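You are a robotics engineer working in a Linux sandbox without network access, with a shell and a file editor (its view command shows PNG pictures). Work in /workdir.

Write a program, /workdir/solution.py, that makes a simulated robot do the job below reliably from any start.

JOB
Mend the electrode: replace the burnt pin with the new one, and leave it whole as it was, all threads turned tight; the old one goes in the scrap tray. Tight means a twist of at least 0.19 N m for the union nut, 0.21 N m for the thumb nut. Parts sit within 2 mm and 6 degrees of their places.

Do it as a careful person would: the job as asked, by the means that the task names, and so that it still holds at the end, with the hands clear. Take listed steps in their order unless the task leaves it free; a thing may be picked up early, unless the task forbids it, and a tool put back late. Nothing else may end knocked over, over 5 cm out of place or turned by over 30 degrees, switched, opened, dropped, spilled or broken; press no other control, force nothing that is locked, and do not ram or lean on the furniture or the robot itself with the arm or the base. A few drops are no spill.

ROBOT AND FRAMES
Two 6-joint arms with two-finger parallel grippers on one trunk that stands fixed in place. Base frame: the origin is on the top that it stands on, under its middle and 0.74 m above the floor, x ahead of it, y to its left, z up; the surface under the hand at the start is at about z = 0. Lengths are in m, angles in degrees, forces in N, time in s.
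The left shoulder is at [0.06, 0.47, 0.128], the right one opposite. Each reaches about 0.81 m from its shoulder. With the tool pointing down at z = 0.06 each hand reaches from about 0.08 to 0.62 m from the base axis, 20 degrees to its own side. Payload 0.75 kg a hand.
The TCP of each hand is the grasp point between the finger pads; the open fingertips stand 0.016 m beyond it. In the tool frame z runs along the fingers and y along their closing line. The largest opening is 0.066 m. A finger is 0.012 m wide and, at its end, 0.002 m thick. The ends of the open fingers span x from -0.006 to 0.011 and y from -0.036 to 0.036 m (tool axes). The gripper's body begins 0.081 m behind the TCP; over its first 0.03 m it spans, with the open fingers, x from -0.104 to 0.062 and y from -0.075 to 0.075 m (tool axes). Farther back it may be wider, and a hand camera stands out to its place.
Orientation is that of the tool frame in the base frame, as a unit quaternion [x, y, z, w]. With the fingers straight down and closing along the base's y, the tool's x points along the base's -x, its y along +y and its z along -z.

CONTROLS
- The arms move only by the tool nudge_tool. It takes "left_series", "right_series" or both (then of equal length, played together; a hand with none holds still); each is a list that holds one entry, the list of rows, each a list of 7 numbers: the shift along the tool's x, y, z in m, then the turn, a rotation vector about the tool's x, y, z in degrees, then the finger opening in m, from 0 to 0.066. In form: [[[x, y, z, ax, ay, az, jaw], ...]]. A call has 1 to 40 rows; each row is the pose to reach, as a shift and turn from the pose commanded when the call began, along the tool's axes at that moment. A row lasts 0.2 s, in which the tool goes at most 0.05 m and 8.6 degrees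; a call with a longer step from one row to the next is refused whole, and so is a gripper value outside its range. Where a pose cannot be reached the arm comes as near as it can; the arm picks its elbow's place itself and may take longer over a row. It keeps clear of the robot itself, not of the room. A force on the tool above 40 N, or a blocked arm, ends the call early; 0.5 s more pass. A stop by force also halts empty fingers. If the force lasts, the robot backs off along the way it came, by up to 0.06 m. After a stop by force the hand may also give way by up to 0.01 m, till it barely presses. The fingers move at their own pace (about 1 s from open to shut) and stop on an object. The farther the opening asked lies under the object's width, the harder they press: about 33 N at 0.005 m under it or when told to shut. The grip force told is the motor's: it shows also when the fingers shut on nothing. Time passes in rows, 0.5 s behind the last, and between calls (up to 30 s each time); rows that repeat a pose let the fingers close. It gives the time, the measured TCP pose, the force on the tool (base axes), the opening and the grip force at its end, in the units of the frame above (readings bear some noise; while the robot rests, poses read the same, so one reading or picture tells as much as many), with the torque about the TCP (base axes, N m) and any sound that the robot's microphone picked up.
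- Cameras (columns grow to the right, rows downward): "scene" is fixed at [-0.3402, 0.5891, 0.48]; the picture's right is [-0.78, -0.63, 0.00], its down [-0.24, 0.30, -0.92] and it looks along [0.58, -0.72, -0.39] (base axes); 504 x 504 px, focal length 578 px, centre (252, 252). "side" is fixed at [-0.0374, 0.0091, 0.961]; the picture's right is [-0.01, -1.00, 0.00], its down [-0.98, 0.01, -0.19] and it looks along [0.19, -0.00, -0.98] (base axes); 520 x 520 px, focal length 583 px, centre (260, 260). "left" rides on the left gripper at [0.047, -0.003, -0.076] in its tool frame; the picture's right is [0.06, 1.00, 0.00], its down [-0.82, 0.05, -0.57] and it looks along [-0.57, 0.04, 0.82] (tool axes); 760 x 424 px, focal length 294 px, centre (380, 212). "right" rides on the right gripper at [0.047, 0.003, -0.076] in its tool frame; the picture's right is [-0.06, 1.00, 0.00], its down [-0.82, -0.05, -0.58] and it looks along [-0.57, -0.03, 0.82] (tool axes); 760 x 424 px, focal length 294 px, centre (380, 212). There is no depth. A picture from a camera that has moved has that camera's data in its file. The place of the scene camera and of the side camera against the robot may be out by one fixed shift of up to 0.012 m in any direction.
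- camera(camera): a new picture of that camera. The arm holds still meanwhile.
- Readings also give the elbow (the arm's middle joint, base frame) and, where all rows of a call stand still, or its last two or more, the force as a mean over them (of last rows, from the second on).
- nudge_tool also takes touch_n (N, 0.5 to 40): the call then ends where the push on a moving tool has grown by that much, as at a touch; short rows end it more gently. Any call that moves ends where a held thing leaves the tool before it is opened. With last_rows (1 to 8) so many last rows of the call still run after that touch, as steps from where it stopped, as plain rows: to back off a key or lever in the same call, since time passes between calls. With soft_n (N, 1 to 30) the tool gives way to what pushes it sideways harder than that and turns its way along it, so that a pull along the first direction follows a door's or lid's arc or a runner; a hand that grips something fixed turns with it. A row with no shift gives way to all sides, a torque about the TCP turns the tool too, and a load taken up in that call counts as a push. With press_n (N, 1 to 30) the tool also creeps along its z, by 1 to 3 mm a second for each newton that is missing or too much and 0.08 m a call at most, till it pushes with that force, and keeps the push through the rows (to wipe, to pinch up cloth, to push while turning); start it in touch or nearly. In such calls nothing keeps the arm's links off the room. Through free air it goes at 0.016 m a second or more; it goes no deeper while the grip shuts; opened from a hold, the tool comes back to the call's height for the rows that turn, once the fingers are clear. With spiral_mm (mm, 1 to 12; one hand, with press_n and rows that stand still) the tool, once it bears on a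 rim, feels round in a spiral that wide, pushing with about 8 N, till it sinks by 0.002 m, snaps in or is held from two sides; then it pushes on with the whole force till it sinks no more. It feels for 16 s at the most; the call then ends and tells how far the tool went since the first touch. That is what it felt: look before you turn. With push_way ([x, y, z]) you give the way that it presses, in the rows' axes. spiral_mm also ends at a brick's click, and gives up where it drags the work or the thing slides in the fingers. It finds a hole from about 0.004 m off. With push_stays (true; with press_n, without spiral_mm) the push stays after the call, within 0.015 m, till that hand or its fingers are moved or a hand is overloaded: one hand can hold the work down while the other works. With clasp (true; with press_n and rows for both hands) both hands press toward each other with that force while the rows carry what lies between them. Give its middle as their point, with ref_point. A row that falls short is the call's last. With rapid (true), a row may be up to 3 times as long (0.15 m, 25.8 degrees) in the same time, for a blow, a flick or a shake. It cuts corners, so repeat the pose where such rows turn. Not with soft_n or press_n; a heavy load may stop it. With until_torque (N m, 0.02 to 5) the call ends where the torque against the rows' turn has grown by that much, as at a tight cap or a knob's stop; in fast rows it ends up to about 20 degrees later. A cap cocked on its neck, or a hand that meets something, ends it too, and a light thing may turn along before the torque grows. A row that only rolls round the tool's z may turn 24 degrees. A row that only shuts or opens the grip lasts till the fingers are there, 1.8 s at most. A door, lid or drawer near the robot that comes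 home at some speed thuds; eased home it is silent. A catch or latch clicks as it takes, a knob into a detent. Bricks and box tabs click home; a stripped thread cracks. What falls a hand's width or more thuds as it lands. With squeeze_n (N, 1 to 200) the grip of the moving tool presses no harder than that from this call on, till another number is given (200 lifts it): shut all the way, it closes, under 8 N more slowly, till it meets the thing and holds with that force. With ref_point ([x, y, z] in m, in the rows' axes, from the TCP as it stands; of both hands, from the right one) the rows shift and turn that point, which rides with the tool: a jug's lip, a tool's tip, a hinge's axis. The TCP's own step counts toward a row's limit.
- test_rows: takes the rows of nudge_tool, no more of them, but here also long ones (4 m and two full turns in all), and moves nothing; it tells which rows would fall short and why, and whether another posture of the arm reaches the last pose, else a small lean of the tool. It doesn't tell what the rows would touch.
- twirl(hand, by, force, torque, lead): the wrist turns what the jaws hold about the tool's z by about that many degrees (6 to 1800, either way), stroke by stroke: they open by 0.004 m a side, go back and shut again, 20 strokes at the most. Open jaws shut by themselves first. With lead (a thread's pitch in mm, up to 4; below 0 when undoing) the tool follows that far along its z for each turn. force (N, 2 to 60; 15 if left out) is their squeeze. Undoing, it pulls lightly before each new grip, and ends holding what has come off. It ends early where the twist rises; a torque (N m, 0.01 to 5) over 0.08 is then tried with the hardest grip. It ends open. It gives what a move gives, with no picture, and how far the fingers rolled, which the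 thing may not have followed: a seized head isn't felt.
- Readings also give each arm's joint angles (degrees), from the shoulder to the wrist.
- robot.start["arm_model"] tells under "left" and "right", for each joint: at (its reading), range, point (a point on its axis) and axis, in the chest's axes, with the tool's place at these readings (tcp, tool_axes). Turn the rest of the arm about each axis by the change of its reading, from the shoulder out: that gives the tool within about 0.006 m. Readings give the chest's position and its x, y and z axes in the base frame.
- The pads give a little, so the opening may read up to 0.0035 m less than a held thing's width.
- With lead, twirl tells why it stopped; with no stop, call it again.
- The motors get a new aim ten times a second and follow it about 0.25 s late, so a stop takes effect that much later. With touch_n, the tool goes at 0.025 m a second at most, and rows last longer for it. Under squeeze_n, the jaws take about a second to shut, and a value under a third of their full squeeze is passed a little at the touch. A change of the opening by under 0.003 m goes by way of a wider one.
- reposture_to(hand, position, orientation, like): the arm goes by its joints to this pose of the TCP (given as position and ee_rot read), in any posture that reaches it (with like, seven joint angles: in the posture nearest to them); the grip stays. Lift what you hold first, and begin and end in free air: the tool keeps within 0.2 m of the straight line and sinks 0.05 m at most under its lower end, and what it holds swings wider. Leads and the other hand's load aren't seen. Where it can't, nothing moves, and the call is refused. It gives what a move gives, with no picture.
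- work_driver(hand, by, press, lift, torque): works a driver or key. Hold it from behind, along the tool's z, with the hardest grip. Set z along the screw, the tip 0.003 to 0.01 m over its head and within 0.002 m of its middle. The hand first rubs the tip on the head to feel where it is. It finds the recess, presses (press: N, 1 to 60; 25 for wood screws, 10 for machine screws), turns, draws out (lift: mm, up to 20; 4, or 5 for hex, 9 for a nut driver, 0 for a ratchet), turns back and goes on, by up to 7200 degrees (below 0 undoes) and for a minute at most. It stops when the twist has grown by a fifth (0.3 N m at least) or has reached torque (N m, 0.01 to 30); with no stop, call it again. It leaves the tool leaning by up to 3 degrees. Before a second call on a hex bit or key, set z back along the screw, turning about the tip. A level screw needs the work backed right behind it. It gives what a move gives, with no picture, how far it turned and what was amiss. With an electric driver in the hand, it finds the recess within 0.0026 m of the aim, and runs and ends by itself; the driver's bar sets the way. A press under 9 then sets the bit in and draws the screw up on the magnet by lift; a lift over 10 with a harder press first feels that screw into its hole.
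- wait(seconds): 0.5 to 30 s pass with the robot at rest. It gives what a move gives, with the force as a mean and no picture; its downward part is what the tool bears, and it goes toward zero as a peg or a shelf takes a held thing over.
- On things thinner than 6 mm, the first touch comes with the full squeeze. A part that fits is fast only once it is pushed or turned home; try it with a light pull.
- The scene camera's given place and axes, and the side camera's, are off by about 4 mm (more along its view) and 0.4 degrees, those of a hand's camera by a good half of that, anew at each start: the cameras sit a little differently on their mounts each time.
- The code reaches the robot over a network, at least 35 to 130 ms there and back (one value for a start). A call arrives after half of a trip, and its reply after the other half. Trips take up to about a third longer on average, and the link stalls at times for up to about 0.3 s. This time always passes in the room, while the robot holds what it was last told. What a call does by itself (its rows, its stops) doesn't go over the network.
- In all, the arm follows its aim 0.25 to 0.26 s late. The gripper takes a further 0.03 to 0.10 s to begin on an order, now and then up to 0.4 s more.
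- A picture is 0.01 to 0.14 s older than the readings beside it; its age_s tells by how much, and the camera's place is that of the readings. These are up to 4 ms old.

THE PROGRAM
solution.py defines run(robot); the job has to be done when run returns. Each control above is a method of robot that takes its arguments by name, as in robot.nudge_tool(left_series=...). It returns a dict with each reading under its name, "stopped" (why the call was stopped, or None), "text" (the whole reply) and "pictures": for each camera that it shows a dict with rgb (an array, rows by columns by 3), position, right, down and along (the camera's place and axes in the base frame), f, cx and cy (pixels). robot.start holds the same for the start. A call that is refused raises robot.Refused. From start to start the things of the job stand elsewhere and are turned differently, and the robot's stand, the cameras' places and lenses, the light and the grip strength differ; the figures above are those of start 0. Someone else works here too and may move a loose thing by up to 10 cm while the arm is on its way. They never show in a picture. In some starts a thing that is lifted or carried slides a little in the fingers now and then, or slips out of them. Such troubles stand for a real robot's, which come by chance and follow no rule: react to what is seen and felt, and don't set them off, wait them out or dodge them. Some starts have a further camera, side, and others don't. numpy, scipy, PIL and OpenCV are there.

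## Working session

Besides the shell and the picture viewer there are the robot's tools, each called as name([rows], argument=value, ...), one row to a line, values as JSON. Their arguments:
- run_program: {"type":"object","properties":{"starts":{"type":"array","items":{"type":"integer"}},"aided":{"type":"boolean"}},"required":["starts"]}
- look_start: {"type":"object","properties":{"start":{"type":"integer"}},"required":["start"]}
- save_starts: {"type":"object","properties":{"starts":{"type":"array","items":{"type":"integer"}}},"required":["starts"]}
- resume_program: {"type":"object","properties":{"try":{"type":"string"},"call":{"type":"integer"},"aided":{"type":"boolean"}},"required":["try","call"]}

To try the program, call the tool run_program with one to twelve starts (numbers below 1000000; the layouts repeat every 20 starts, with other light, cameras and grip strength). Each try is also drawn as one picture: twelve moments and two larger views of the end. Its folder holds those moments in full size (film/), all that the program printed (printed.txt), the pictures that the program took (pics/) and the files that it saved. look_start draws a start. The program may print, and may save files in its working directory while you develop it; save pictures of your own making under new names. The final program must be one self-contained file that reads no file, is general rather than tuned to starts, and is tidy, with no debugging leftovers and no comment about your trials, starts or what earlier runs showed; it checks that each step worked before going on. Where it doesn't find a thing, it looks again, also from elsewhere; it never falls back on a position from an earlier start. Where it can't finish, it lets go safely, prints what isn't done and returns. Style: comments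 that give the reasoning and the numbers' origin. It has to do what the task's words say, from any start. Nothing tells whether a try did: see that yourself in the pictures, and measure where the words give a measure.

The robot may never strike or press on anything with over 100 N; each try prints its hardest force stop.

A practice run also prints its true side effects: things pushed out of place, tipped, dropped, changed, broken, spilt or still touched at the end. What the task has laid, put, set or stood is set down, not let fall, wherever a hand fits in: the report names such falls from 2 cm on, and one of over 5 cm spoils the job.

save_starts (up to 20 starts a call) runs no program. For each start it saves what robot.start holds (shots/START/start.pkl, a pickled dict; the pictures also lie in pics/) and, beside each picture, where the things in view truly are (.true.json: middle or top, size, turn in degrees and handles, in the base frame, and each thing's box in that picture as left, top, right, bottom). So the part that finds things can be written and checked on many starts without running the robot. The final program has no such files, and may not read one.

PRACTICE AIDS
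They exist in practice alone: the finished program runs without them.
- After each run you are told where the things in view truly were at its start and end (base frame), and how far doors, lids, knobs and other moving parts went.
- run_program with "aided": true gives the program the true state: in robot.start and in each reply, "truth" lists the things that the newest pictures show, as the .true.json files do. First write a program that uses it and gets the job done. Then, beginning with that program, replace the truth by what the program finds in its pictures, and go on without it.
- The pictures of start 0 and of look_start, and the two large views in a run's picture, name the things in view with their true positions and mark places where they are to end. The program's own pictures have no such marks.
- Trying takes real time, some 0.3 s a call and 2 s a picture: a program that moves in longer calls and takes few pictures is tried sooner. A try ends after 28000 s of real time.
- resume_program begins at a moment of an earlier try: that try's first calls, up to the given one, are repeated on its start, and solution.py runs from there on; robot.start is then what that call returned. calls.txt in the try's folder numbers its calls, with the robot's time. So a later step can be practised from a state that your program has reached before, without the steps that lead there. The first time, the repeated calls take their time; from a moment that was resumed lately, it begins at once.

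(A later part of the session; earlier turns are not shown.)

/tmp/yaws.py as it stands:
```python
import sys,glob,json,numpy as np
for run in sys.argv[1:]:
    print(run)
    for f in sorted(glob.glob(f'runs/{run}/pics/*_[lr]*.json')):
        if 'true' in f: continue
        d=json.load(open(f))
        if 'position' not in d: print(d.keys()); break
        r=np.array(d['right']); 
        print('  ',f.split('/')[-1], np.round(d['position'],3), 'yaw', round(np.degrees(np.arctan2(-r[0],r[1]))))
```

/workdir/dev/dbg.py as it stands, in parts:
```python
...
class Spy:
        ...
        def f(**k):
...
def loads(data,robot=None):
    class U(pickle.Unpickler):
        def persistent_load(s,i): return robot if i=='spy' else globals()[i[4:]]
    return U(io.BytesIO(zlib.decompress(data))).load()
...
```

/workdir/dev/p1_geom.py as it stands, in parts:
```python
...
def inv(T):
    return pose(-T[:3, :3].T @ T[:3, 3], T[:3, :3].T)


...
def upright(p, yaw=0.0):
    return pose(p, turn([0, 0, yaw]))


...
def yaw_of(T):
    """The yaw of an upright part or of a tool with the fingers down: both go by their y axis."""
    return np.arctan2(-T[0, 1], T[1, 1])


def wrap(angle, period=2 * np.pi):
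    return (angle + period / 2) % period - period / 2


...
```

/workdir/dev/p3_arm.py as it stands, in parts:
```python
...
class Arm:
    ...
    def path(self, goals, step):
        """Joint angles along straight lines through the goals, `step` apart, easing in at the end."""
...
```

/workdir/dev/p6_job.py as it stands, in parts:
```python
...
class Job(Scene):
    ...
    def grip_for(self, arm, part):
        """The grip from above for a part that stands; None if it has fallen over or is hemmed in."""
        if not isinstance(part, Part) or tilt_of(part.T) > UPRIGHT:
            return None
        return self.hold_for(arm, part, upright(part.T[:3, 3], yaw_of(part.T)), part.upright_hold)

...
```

View /workdir/runs/044_start227/film.png

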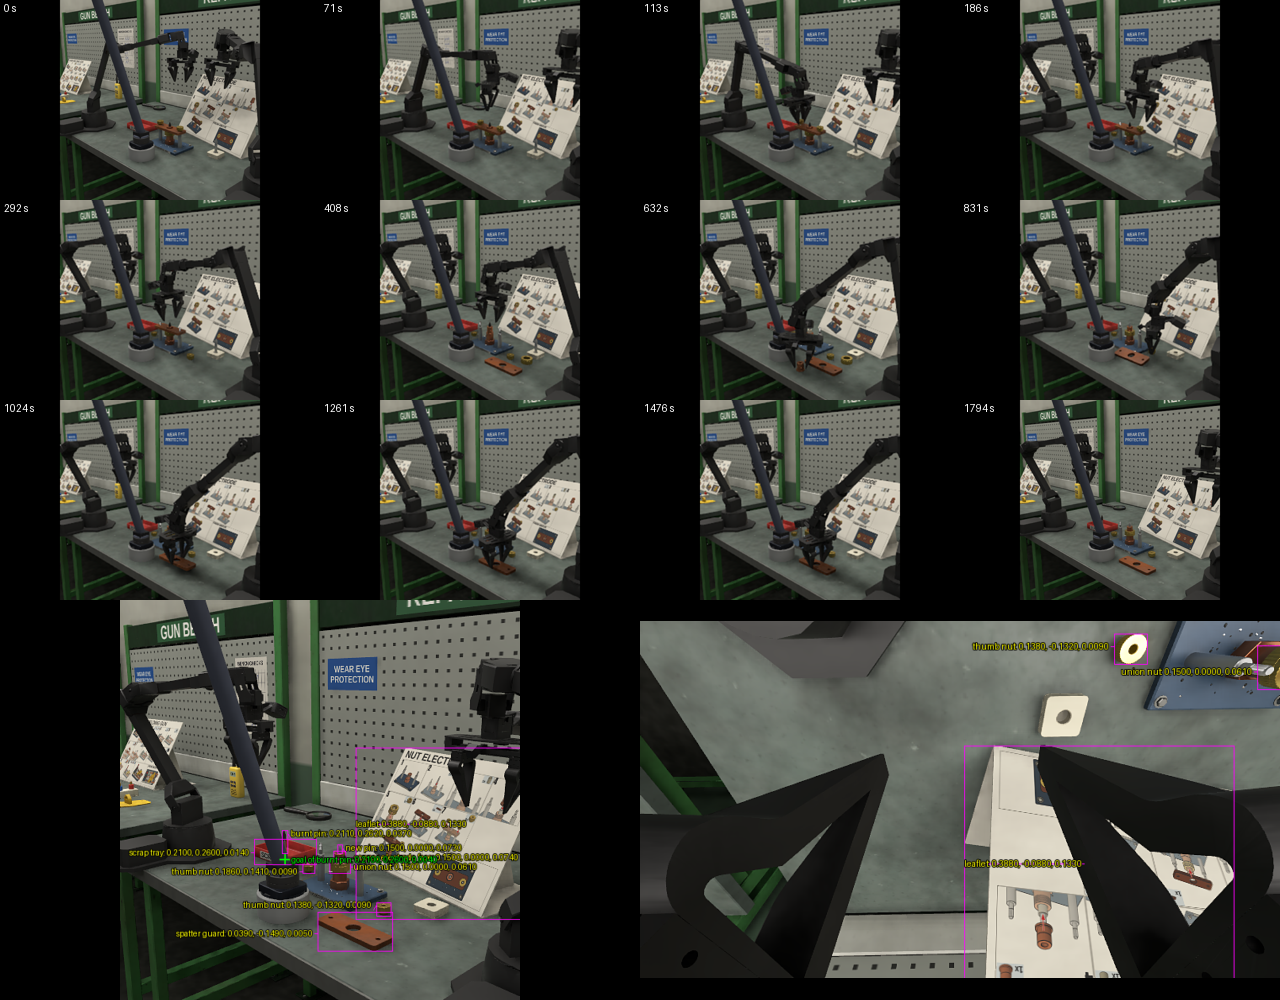

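```bash
cd /workdir; python3 /tmp/yaws.py 044_start227 | tail -n +52 | head -120; cat dev/pv.py | head -30
```

```text
   303_right.json [-0.05  -0.156  0.095] yaw 32
   307_right.json [ 0.114 -0.001  0.208] yaw 0
   319_right.json [ 0.111 -0.     0.198] yaw 0
   322_right.json [ 0.104 -0.205  0.136] yaw 2
   324_right.json [ 0.104 -0.206  0.091] yaw 2
   328_right.json [ 0.113 -0.001  0.208] yaw 0
   360_right.json [ 0.111 -0.002  0.185] yaw 0
   362_right.json [ 0.057 -0.213  0.138] yaw 89
   364_right.json [ 0.058 -0.214  0.092] yaw 89
   372_right.json [ 0.065 -0.047  0.306] yaw -1
   374_right.json [ 0.031 -0.095  0.184] yaw 1
   376_right.json [ 0.069 -0.141  0.19 ] yaw 81
   378_right.json [ 0.078 -0.141  0.195] yaw 91
   380_right.json [ 0.086 -0.123  0.133] yaw -29
   383_right.json [ 0.087 -0.124  0.09 ] yaw -28
   387_right.json [ 0.121 -0.099  0.106] yaw -58
   395_right.json [ 0.106 -0.158  0.135] yaw 32
   397_right.json [ 0.03  -0.091  0.303] yaw -1
   399_right.json [ 0.031 -0.094  0.184] yaw 1
   401_right.json [ 0.07 -0.14  0.19] yaw 81
   403_right.json [ 0.078 -0.14   0.193] yaw 91
   411_right.json [ 0.031 -0.09   0.301] yaw 0
   413_right.json [ 0.025 -0.116  0.185] yaw 1
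   415_right.json [ 0.065 -0.162  0.188] yaw 81
   417_right.json [ 0.073 -0.162  0.191] yaw 91
   427_right.json [ 0.045 -0.205  0.101] yaw 89
   434_right.json [ 0.001 -0.147  0.302] yaw -1
   436_right.json [ 0.002 -0.151  0.185] yaw 1
   438_right.json [ 0.041 -0.195  0.188] yaw 81
   440_right.json [ 0.049 -0.197  0.19 ] yaw 91
   452_right.json [ 0.046 -0.206  0.099] yaw 89
   458_right.json [ 0.003 -0.15   0.303] yaw -1
   460_right.json [ 0.003 -0.154  0.182] yaw 1
   462_right.json [ 0.042 -0.197  0.19 ] yaw 81
   464_right.json [ 0.051 -0.199  0.19 ] yaw 91
   473_right.json [ 0.048 -0.206  0.1  ] yaw 89
   480_right.json [ 0.001 -0.148  0.302] yaw -1
   482_right.json [ 0.002 -0.154  0.185] yaw 1
   484_right.json [ 0.042 -0.197  0.188] yaw 81
   486_right.json [ 0.05  -0.199  0.19 ] yaw 91
   497_right.json [ 0.049 -0.206  0.098] yaw 89
   505_right.json [ 0.002 -0.149  0.303] yaw -1
   507_right.json [ 0.003 -0.153  0.181] yaw 1
   509_right.json [ 0.042 -0.197  0.19 ] yaw 81
   511_right.json [ 0.05  -0.199  0.188] yaw 91
   517_right.json [ 0.045 -0.205  0.1  ] yaw 89
   525_right.json [ 0.001 -0.146  0.302] yaw -1
   528_right.json [ 0.003 -0.151  0.185] yaw 1
   530_right.json [ 0.041 -0.196  0.189] yaw 81
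   532_right.json [ 0.05  -0.199  0.189] yaw 91
   543_right.json [ 0.047 -0.206  0.099] yaw 89
   549_right.json [ 0.001 -0.148  0.302] yaw -1
   551_right.json [ 0.002 -0.153  0.182] yaw 1
   553_right.json [ 0.042 -0.198  0.19 ] yaw 81
   555_right.json [ 0.05  -0.2    0.188] yaw 91
   564_right.json [ 0.046 -0.205  0.1  ] yaw 89
   570_right.json [ 0.001 -0.147  0.302] yaw -1
   572_right.json [ 0.003 -0.152  0.185] yaw 1
   574_right.json [ 0.041 -0.198  0.188] yaw 81
   576_right.json [ 0.049 -0.197  0.19 ] yaw 91
   587_right.json [ 0.046 -0.206  0.099] yaw 89
   594_right.json [ 0.001 -0.148  0.302] yaw -1
   596_right.json [ 0.002 -0.153  0.182] yaw 1
   598_right.json [ 0.04  -0.197  0.19 ] yaw 81
   600_right.json [ 0.048 -0.197  0.19 ] yaw 91
   606_right.json [ 0.045 -0.206  0.1  ] yaw 89
   612_right.json [-0.    -0.147  0.302] yaw 0
   614_right.json [ 0.002 -0.152  0.184] yaw 1
   616_right.json [ 0.041 -0.196  0.19 ] yaw 81
   619_right.json [ 0.049 -0.197  0.188] yaw 91
   625_right.json [ 0.045 -0.206  0.1  ] yaw 89
   631_right.json [ 0.    -0.148  0.302] yaw -1
   633_right.json [ 0.002 -0.152  0.183] yaw 1
   635_right.json [ 0.042 -0.197  0.19 ] yaw 81
   637_right.json [ 0.049 -0.198  0.189] yaw 91
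   644_right.json [ 0.046 -0.204  0.101] yaw 89
   651_right.json [-0.    -0.149  0.303] yaw -1
   654_right.json [ 0.002 -0.152  0.184] yaw 1
   656_right.json [ 0.041 -0.198  0.189] yaw 81
   658_right.json [ 0.05  -0.198  0.19 ] yaw 91
   664_right.json [ 0.046 -0.207  0.1  ] yaw 89
   671_right.json [ 0.001 -0.147  0.302] yaw -1
   673_right.json [ 0.002 -0.151  0.185] yaw 1
   675_right.json [ 0.041 -0.197  0.189] yaw 81
   677_right.json [ 0.049 -0.197  0.191] yaw 91
   683_right.json [ 0.046 -0.206  0.101] yaw 89
   691_right.json [ 0.001 -0.148  0.302] yaw -1
   693_right.json [ 0.001 -0.154  0.184] yaw 1
   695_right.json [ 0.042 -0.196  0.189] yaw 81
   697_right.json [ 0.049 -0.199  0.19 ] yaw 91
   704_right.json [ 0.046 -0.206  0.1  ] yaw 89
   711_right.json [ 0.001 -0.148  0.302] yaw 0
   713_right.json [ 0.002 -0.151  0.185] yaw 1
   715_right.json [ 0.041 -0.197  0.186] yaw 81
   717_right.json [ 0.049 -0.196  0.192] yaw 91
   724_right.json [ 0.046 -0.207  0.1  ] yaw 89
   730_right.json [ 0.001 -0.146  0.302] yaw 0
   732_right.json [ 0.003 -0.15   0.185] yaw 1
   734_right.json [ 0.041 -0.196  0.188] yaw 81
   736_right.json [ 0.049 -0.196  0.19 ] yaw 91
   747_right.json [ 0.045 -0.206  0.098] yaw 89
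   753_right.json [ 0.001 -0.148  0.304] yaw 0
   755_right.json [ 0.001 -0.151  0.182] yaw 1
   757_right.json [ 0.041 -0.196  0.19 ] yaw 81
   759_right.json [ 0.048 -0.198  0.188] yaw 91
   766_right.json [ 0.046 -0.205  0.1  ] yaw 89
   772_right.json [ 0.003 -0.148  0.302] yaw -1
   774_right.json [ 0.002 -0.151  0.184] yaw 1
   776_right.json [ 0.042 -0.198  0.189] yaw 81
   778_right.json [ 0.05  -0.198  0.19 ] yaw 91
   784_right.json [ 0.046 -0.206  0.1  ] yaw 89
   790_right.json [ 0.001 -0.147  0.303] yaw 0
   792_right.json [ 0.003 -0.152  0.185] yaw 1
   794_right.json [ 0.042 -0.196  0.188] yaw 81
   796_right.json [ 0.049 -0.197  0.19 ] yaw 91
   808_right.json [ 0.046 -0.206  0.098] yaw 89
   815_right.json [ 0.002 -0.148  0.3  ] yaw -1
   817_right.json [ 0.003 -0.154  0.184] yaw 1
   819_right.json [ 0.041 -0.198  0.189] yaw 81
   821_right.json [ 0.05  -0.201  0.19 ] yaw 91
import sys; sys.path.insert(0,'/workdir/dev')
from lib import *
# pv.py run cols scale n1 n2 ...
run=sys.argv[1]; sc=float(sys.argv[3]); ims=[]
for n in sys.argv[4:]:
    im=cv2.resize(vw(run,n)['rgb'][...,::-1],None,fx=sc,fy=sc,interpolation=cv2.INTER_AREA); cv2.putText(im,n,(3,14),0,.5,(0,255,255)); ims.append(im)
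sheet(ims,int(sys.argv[2]))
```

```bash
cd /workdir && cat dev/lib.py | head -60; python3 - <<'EOF'
import cv2,numpy as np
ims=[]
for n in (362,364,372,378,380,383,387,395,403,417,427,440):
    im=cv2.resize(cv2.imread(f'/workdir/runs/044_start227/pics/{n}_right.png'),None,fx=.6,fy=.6,interpolation=cv2.INTER_AREA); cv2.putText(im,str(n),(3,14),0,.5,(0,255,255)); ims.append(im)
cv2.imwrite('/tmp/m.png',np.vstack([np.hstack(ims[i:i+3]) for i in range(0,12,3)]))
EOF
```

```text
import pickle,sys,glob
import numpy as np
for f in sorted(glob.glob('/workdir/dev/p[0-9]_*.py')): exec(open(f).read())
RESUME_CALL=0
exec(open('/workdir/dev/dbg.py').read())
def vw(run,n):
    return loads(open(f'/workdir/runs/{run}/v_{n}.pkl','rb').read())
def vlist(run): return sorted(int(f.split('_')[-1][:-4]) for f in glob.glob(f'/workdir/runs/{run}/v_*.pkl'))
def log(run): return pickle.load(open(f'/workdir/runs/{run}/log.pkl','rb'))
def mkview(d):
    w=View(dict(rgb=d['rgb'],f=d['f'],cx=380,cy=212)); w.mask_fingers(inv(d['lens']),d['opening']); return w
def crop(view,items,c,half=70,sc=3,label=''):
    im=cv2.resize(view.rgb[...,::-1],None,fx=sc,fy=sc,interpolation=cv2.INTER_CUBIC)
    for k,(shape,T) in enumerate(items):
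        P,_=view.visible_edges(T,shape,[o for j,o in enumerate(items) if j!=k])
        for u in view.project(apply(T,P)): cv2.circle(im,tuple(((u+.5)*sc-.5).round().astype(int).tolist()),1,[(0,255,0),(255,0,255),(255,255,0),(0,255,255)][k%4],-1)
    im=np.pad(im,((half*sc*2,)*2,(half*sc*2,)*2,(0,0))); u,v=(np.clip(c,-half,[760+half,424+half]).astype(int)+2*half)*sc
    im=im[v-half*sc:v+half*sc,u-half*sc:u+half*sc].copy(); cv2.putText(im,str(label),(3,14),0,.5,(0,255,255))
    return im
def sheet(ims,cols,name='/tmp/m.png'):
    ims=list(ims)
    while len(ims)%cols: ims.append(ims[0]*0)
    cv2.imwrite(name,np.vstack([np.hstack(ims[i:i+cols]) for i in range(0,len(ims),cols)]))
```

View /tmp/m.png

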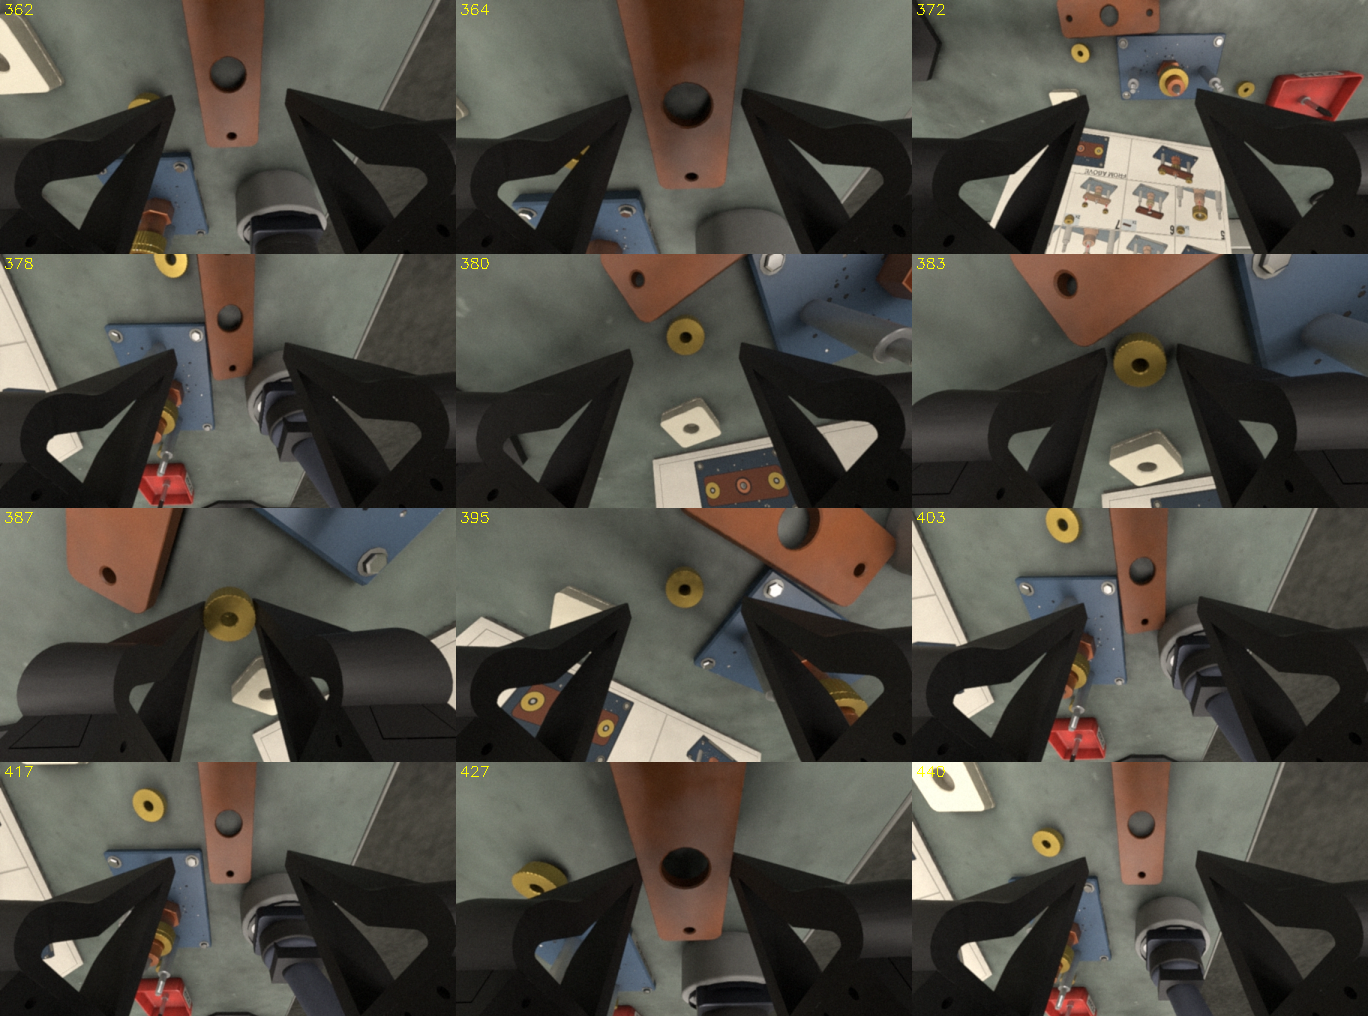

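```bash
cd /workdir && ls runs/043_start213 | grep ck_ | tr '\n' ' '; cat > /tmp/g.py <<'EOF'
import sys; sys.path.insert(0,'/workdir/dev')
from lib import *
run='043_start213'
cks=sorted(int(f.split('_')[-1][:-4]) for f in glob.glob(f'/workdir/runs/{run}/ck_*.pkl'))
job,k,jig=loads(open(f'/workdir/runs/{run}/ck_{cks[12]}.pkl','rb').read()); print(job.plan[k][0],job.plan[k][1].name)
y=min((np.pi/2,-np.pi/2),key=lambda y:abs(wrap(y-yaw_of(job.jig.T)))); B=inv(upright([*jig[:2],0],y)@inv(job.jig.T))
arm=job.arms[1]; g=job.guard
for yy in (-0.14,-0.149,-0.155,-0.165):
    g.T=B@upright([0.039,yy,0],y); print(yy,job.grip_for(arm,g) is not None)
EOF
python3 /tmp/g.py; python3 /tmp/yaws.py 044_start219 | tail -n +17 | head -90
```

```text
ck_106.pkl ck_120.pkl ck_15.pkl ck_162.pkl ck_180.pkl ck_198.pkl ck_216.pkl ck_23.pkl ck_236.pkl ck_254.pkl ck_273.pkl ck_310.pkl ck_329.pkl ck_378.pkl ck_426.pkl ck_69.pkl install spatter guard
-0.14 False
-0.149 True
-0.155 True
-0.165 True
   042_left.json [0.107 0.054 0.216] yaw 3
   081_left.json [0.149 0.114 0.109] yaw 33
   088_left.json [0.15  0.112 0.139] yaw 33
   092_right.json [ 0.102 -0.056  0.225] yaw -7
   125_right.json [ 0.196 -0.096  0.112] yaw -8
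   134_right.json [ 0.198 -0.094  0.146] yaw -8
   136_right.json [ 0.141 -0.047  0.21 ] yaw 82
   144_right.json [ 0.091 -0.228  0.108] yaw 79
   151_right.json [ 0.092 -0.228  0.134] yaw 80
   153_right.json [0.103 0.003 0.195] yaw -6
   181_right.json [0.104 0.003 0.225] yaw -5
   184_right.json [ 0.207 -0.034  0.118] yaw -8
   190_right.json [ 0.207 -0.033  0.145] yaw -7
   192_right.json [0.104 0.001 0.211] yaw -7
   200_right.json [0.103 0.001 0.234] yaw -6
   202_right.json [ 0.006 -0.08   0.12 ] yaw -38
   209_right.json [ 0.004 -0.08   0.149] yaw -38
   211_right.json [0.104 0.003 0.206] yaw -7
   225_right.json [0.101 0.002 0.235] yaw -6
   227_right.json [ 0.136 -0.097  0.127] yaw -38
   234_right.json [ 0.135 -0.094  0.154] yaw -38
   237_left.json [0.208 0.307 0.204] yaw -87
   239_left.json [ 0.108 -0.004  0.21 ] yaw 4
   241_left.json [ 0.104 -0.004  0.216] yaw 3
   243_left.json [0.141 0.046 0.218] yaw -77
   246_left.json [0.162 0.008 0.168] yaw -87
   252_left.json [0.073 0.204 0.159] yaw -147
   260_left.json [0.028 0.203 0.18 ] yaw 3
   262_left.json [0.066 0.252 0.177] yaw -77
   264_left.json [0.075 0.264 0.153] yaw -87
   271_left.json [0.084 0.184 0.151] yaw -87
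   277_left.json [0.038 0.215 0.18 ] yaw 3
   280_left.json [0.075 0.263 0.178] yaw -77
   282_left.json [0.038 0.225 0.247] yaw 3
   284_left.json [0.109 0.255 0.171] yaw 3
   286_left.json [0.147 0.304 0.171] yaw -77
   288_left.json [0.116 0.252 0.158] yaw 3
   291_left.json [0.153 0.299 0.159] yaw -77
   293_left.json [0.112 0.226 0.17 ] yaw 3
   295_left.json [0.148 0.272 0.173] yaw -77
   297_left.json [0.083 0.274 0.248] yaw -87
   299_left.json [0.038 0.247 0.152] yaw 3
   302_left.json [0.074 0.297 0.152] yaw -77
   304_left.json [0.082 0.298 0.152] yaw -87
   310_left.json [0.054 0.19  0.141] yaw 123
   317_left.json [0.02  0.161 0.177] yaw 3
   319_left.json [0.057 0.208 0.18 ] yaw -77
   321_left.json [0.026 0.151 0.245] yaw 4
   323_left.json [0.043 0.13  0.152] yaw 3
   326_left.json [0.079 0.178 0.152] yaw -77
   328_left.json [0.088 0.18  0.151] yaw -87
   335_left.json [0.051 0.207 0.135] yaw 123
   341_left.json [0.012 0.189 0.177] yaw 3
   343_left.json [0.048 0.239 0.179] yaw -77
   345_left.json [0.021 0.174 0.248] yaw 3
   347_left.json [0.113 0.224 0.166] yaw 3
   350_left.json [0.15  0.274 0.165] yaw -77
   352_left.json [0.034 0.158 0.152] yaw 3
   354_left.json [0.07  0.206 0.153] yaw -77
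   356_left.json [0.077 0.209 0.151] yaw -87
   363_left.json [0.03  0.216 0.136] yaw 123
   369_left.json [-0.005  0.19   0.177] yaw 3
   371_left.json [0.032 0.238 0.179] yaw -77
   373_left.json [0.002 0.191 0.17 ] yaw 3
   376_left.json [0.002 0.19  0.126] yaw 3
   380_left.json [0.166 0.262 0.159] yaw 3
   386_left.json [0.207 0.31  0.211] yaw -87
   388_left.json [0.166 0.259 0.175] yaw 3
   391_right.json [ 0.164 -0.183  0.176] yaw -8
   394_right.json [ 0.163 -0.185  0.133] yaw -9
   398_right.json [0.102 0.002 0.2  ] yaw -6
   408_right.json [0.104 0.003 0.217] yaw -7
   411_right.json [ 0.137 -0.095  0.156] yaw -38
   414_right.json [ 0.136 -0.094  0.108] yaw -38
   418_right.json [0.103 0.003 0.229] yaw -6
   428_right.json [0.104 0.003 0.204] yaw -7
   430_right.json [ 0.006 -0.079  0.15 ] yaw -38
   437_right.json [ 0.007 -0.078  0.105] yaw -39
   442_right.json [0.104 0.002 0.221] yaw -7
   452_right.json [0.106 0.001 0.211] yaw -7
   454_right.json [ 0.206 -0.033  0.147] yaw -7
   458_right.json [ 0.207 -0.034  0.1  ] yaw -8
   462_right.json [0.102 0.003 0.22 ] yaw -6
   493_right.json [0.104 0.003 0.199] yaw -7
   495_right.json [ 0.093 -0.228  0.138] yaw 80
   502_right.json [ 0.092 -0.228  0.092] yaw 79
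   506_right.json [ 0.141 -0.046  0.208] yaw 82
   517_right.json [ 0.142 -0.046  0.212] yaw 82
   519_right.json [ 0.197 -0.094  0.146] yaw -8
   522_right.json [ 0.198 -0.093  0.099] yaw -9
```

```bash
cd /workdir && cmp solution.py dev/final_v4.txt && echo same; python3 - <<'EOF'
import cv2,numpy as np,glob
ims=[]
for n in (211,225,239,241,243,246,252,260,264,271,277,304,310,317,335,363,373,376):
    f=glob.glob(f'/workdir/runs/044_start219/pics/{n}_*.png')[0]
    im=cv2.imread(f)[30:290,230:530]; im=cv2.resize(im,None,fx=.85,fy=.85,interpolation=cv2.INTER_AREA); cv2.putText(im,str(n),(3,14),0,.5,(0,255,255)); ims.append(im)
cv2.imwrite('/tmp/m.png',np.vstack([np.hstack(ims[i:i+6]) for i in range(0,18,6)]))
EOF
```

```text
same
```

View /tmp/m.png

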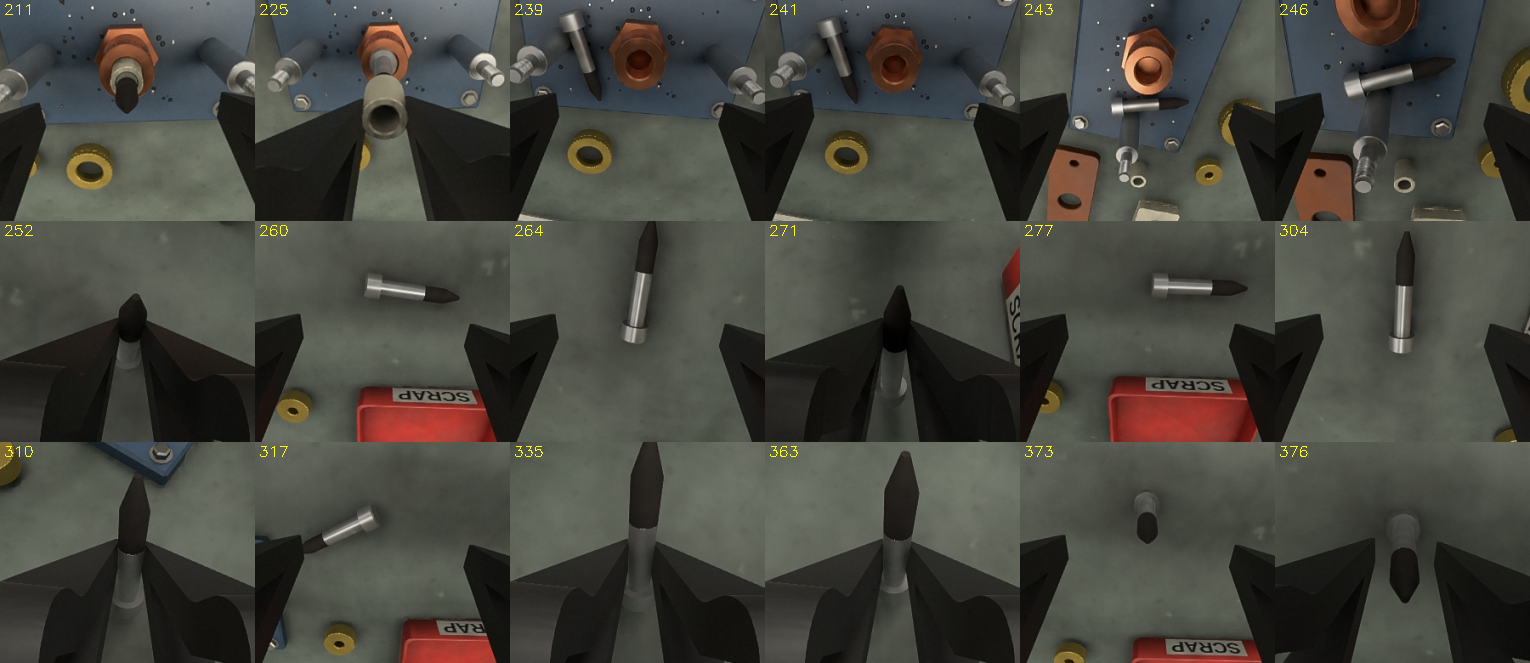

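```bash
cd /workdir && python3 /tmp/yaws.py 044_start226 | sed -n 28,36p; python3 /tmp/yaws.py 044_start224 | sed -n 28,36p; sed -n 155,185p runs/044_start219/calls.txt | tr '\n' ';'
```

```text
   191_right.json [ 0.022 -0.077  0.116] yaw -44
   198_right.json [ 0.021 -0.077  0.146] yaw -43
   200_right.json [0.11  0.002 0.213] yaw -12
   210_right.json [0.109 0.002 0.235] yaw -12
   212_right.json [ 0.13  -0.104  0.124] yaw -44
   220_right.json [ 0.129 -0.103  0.152] yaw -44
   222_right.json [0.111 0.004 0.208] yaw -12
   234_right.json [0.11  0.003 0.237] yaw -11
   236_right.json [ 0.105 -0.173  0.127] yaw -14
   193_right.json [ 0.091 -0.151  0.11 ] yaw 29
   201_right.json [ 0.092 -0.149  0.139] yaw 29
   203_right.json [0.102 0.004 0.201] yaw -2
   217_right.json [0.102 0.005 0.224] yaw -2
   219_right.json [ 0.058 -0.181  0.115] yaw -1
   226_right.json [ 0.059 -0.18   0.14 ] yaw -1
   229_right.json [0.102 0.002 0.195] yaw -1
   241_right.json [0.1   0.005 0.228] yaw -2
   243_right.json [ 0.164 -0.114  0.119] yaw -2
155 405.3 s nudge_tool;156 405.4 s camera;157 409.7 s nudge_tool;158 410.9 s nudge_tool;159 413.8 s nudge_tool;160 416.8 s nudge_tool;161 418.2 s nudge_tool;162 421.4 s nudge_tool;163 421.5 s camera;164 426.9 s nudge_tool;165 427.0 s camera;166 430.0 s nudge_tool;167 431.6 s nudge_tool;168 432.8 s nudge_tool;169 435.8 s nudge_tool;170 438.1 s nudge_tool;171 438.1 s camera;172 442.2 s nudge_tool;173 442.3 s camera;174 444.3 s nudge_tool;175 448.0 s nudge_tool;176 449.4 s nudge_tool;177 451.1 s nudge_tool;178 452.5 s nudge_tool;179 455.0 s nudge_tool;180 458.0 s nudge_tool;181 459.4 s nudge_tool;182 460.8 s nudge_tool;183 462.2 s nudge_tool;184 463.7 s nudge_tool;185 467.5 s nudge_tool;
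```

```bash
cd /workdir && python3 - <<'EOF'
import cv2,numpy as np,glob
ims=[]
for r,n in ((219,211),(219,225),(219,227),(226,234),(224,241),(226,236)):
    f=glob.glob(f'/workdir/runs/044_start{r}/pics/{n}_*.png')[0]
    im=cv2.imread(f)[40:220,300:470]; im=cv2.resize(im,None,fx=2.8,fy=2.8,interpolation=cv2.INTER_CUBIC); cv2.putText(im,f'{r} {n}',(3,14),0,.5,(0,255,255)); ims.append(im)
cv2.imwrite('/tmp/m.png',np.vstack([np.hstack(ims[i:i+3]) for i in range(0,6,3)]))
EOF
```

```text
(no output)
```

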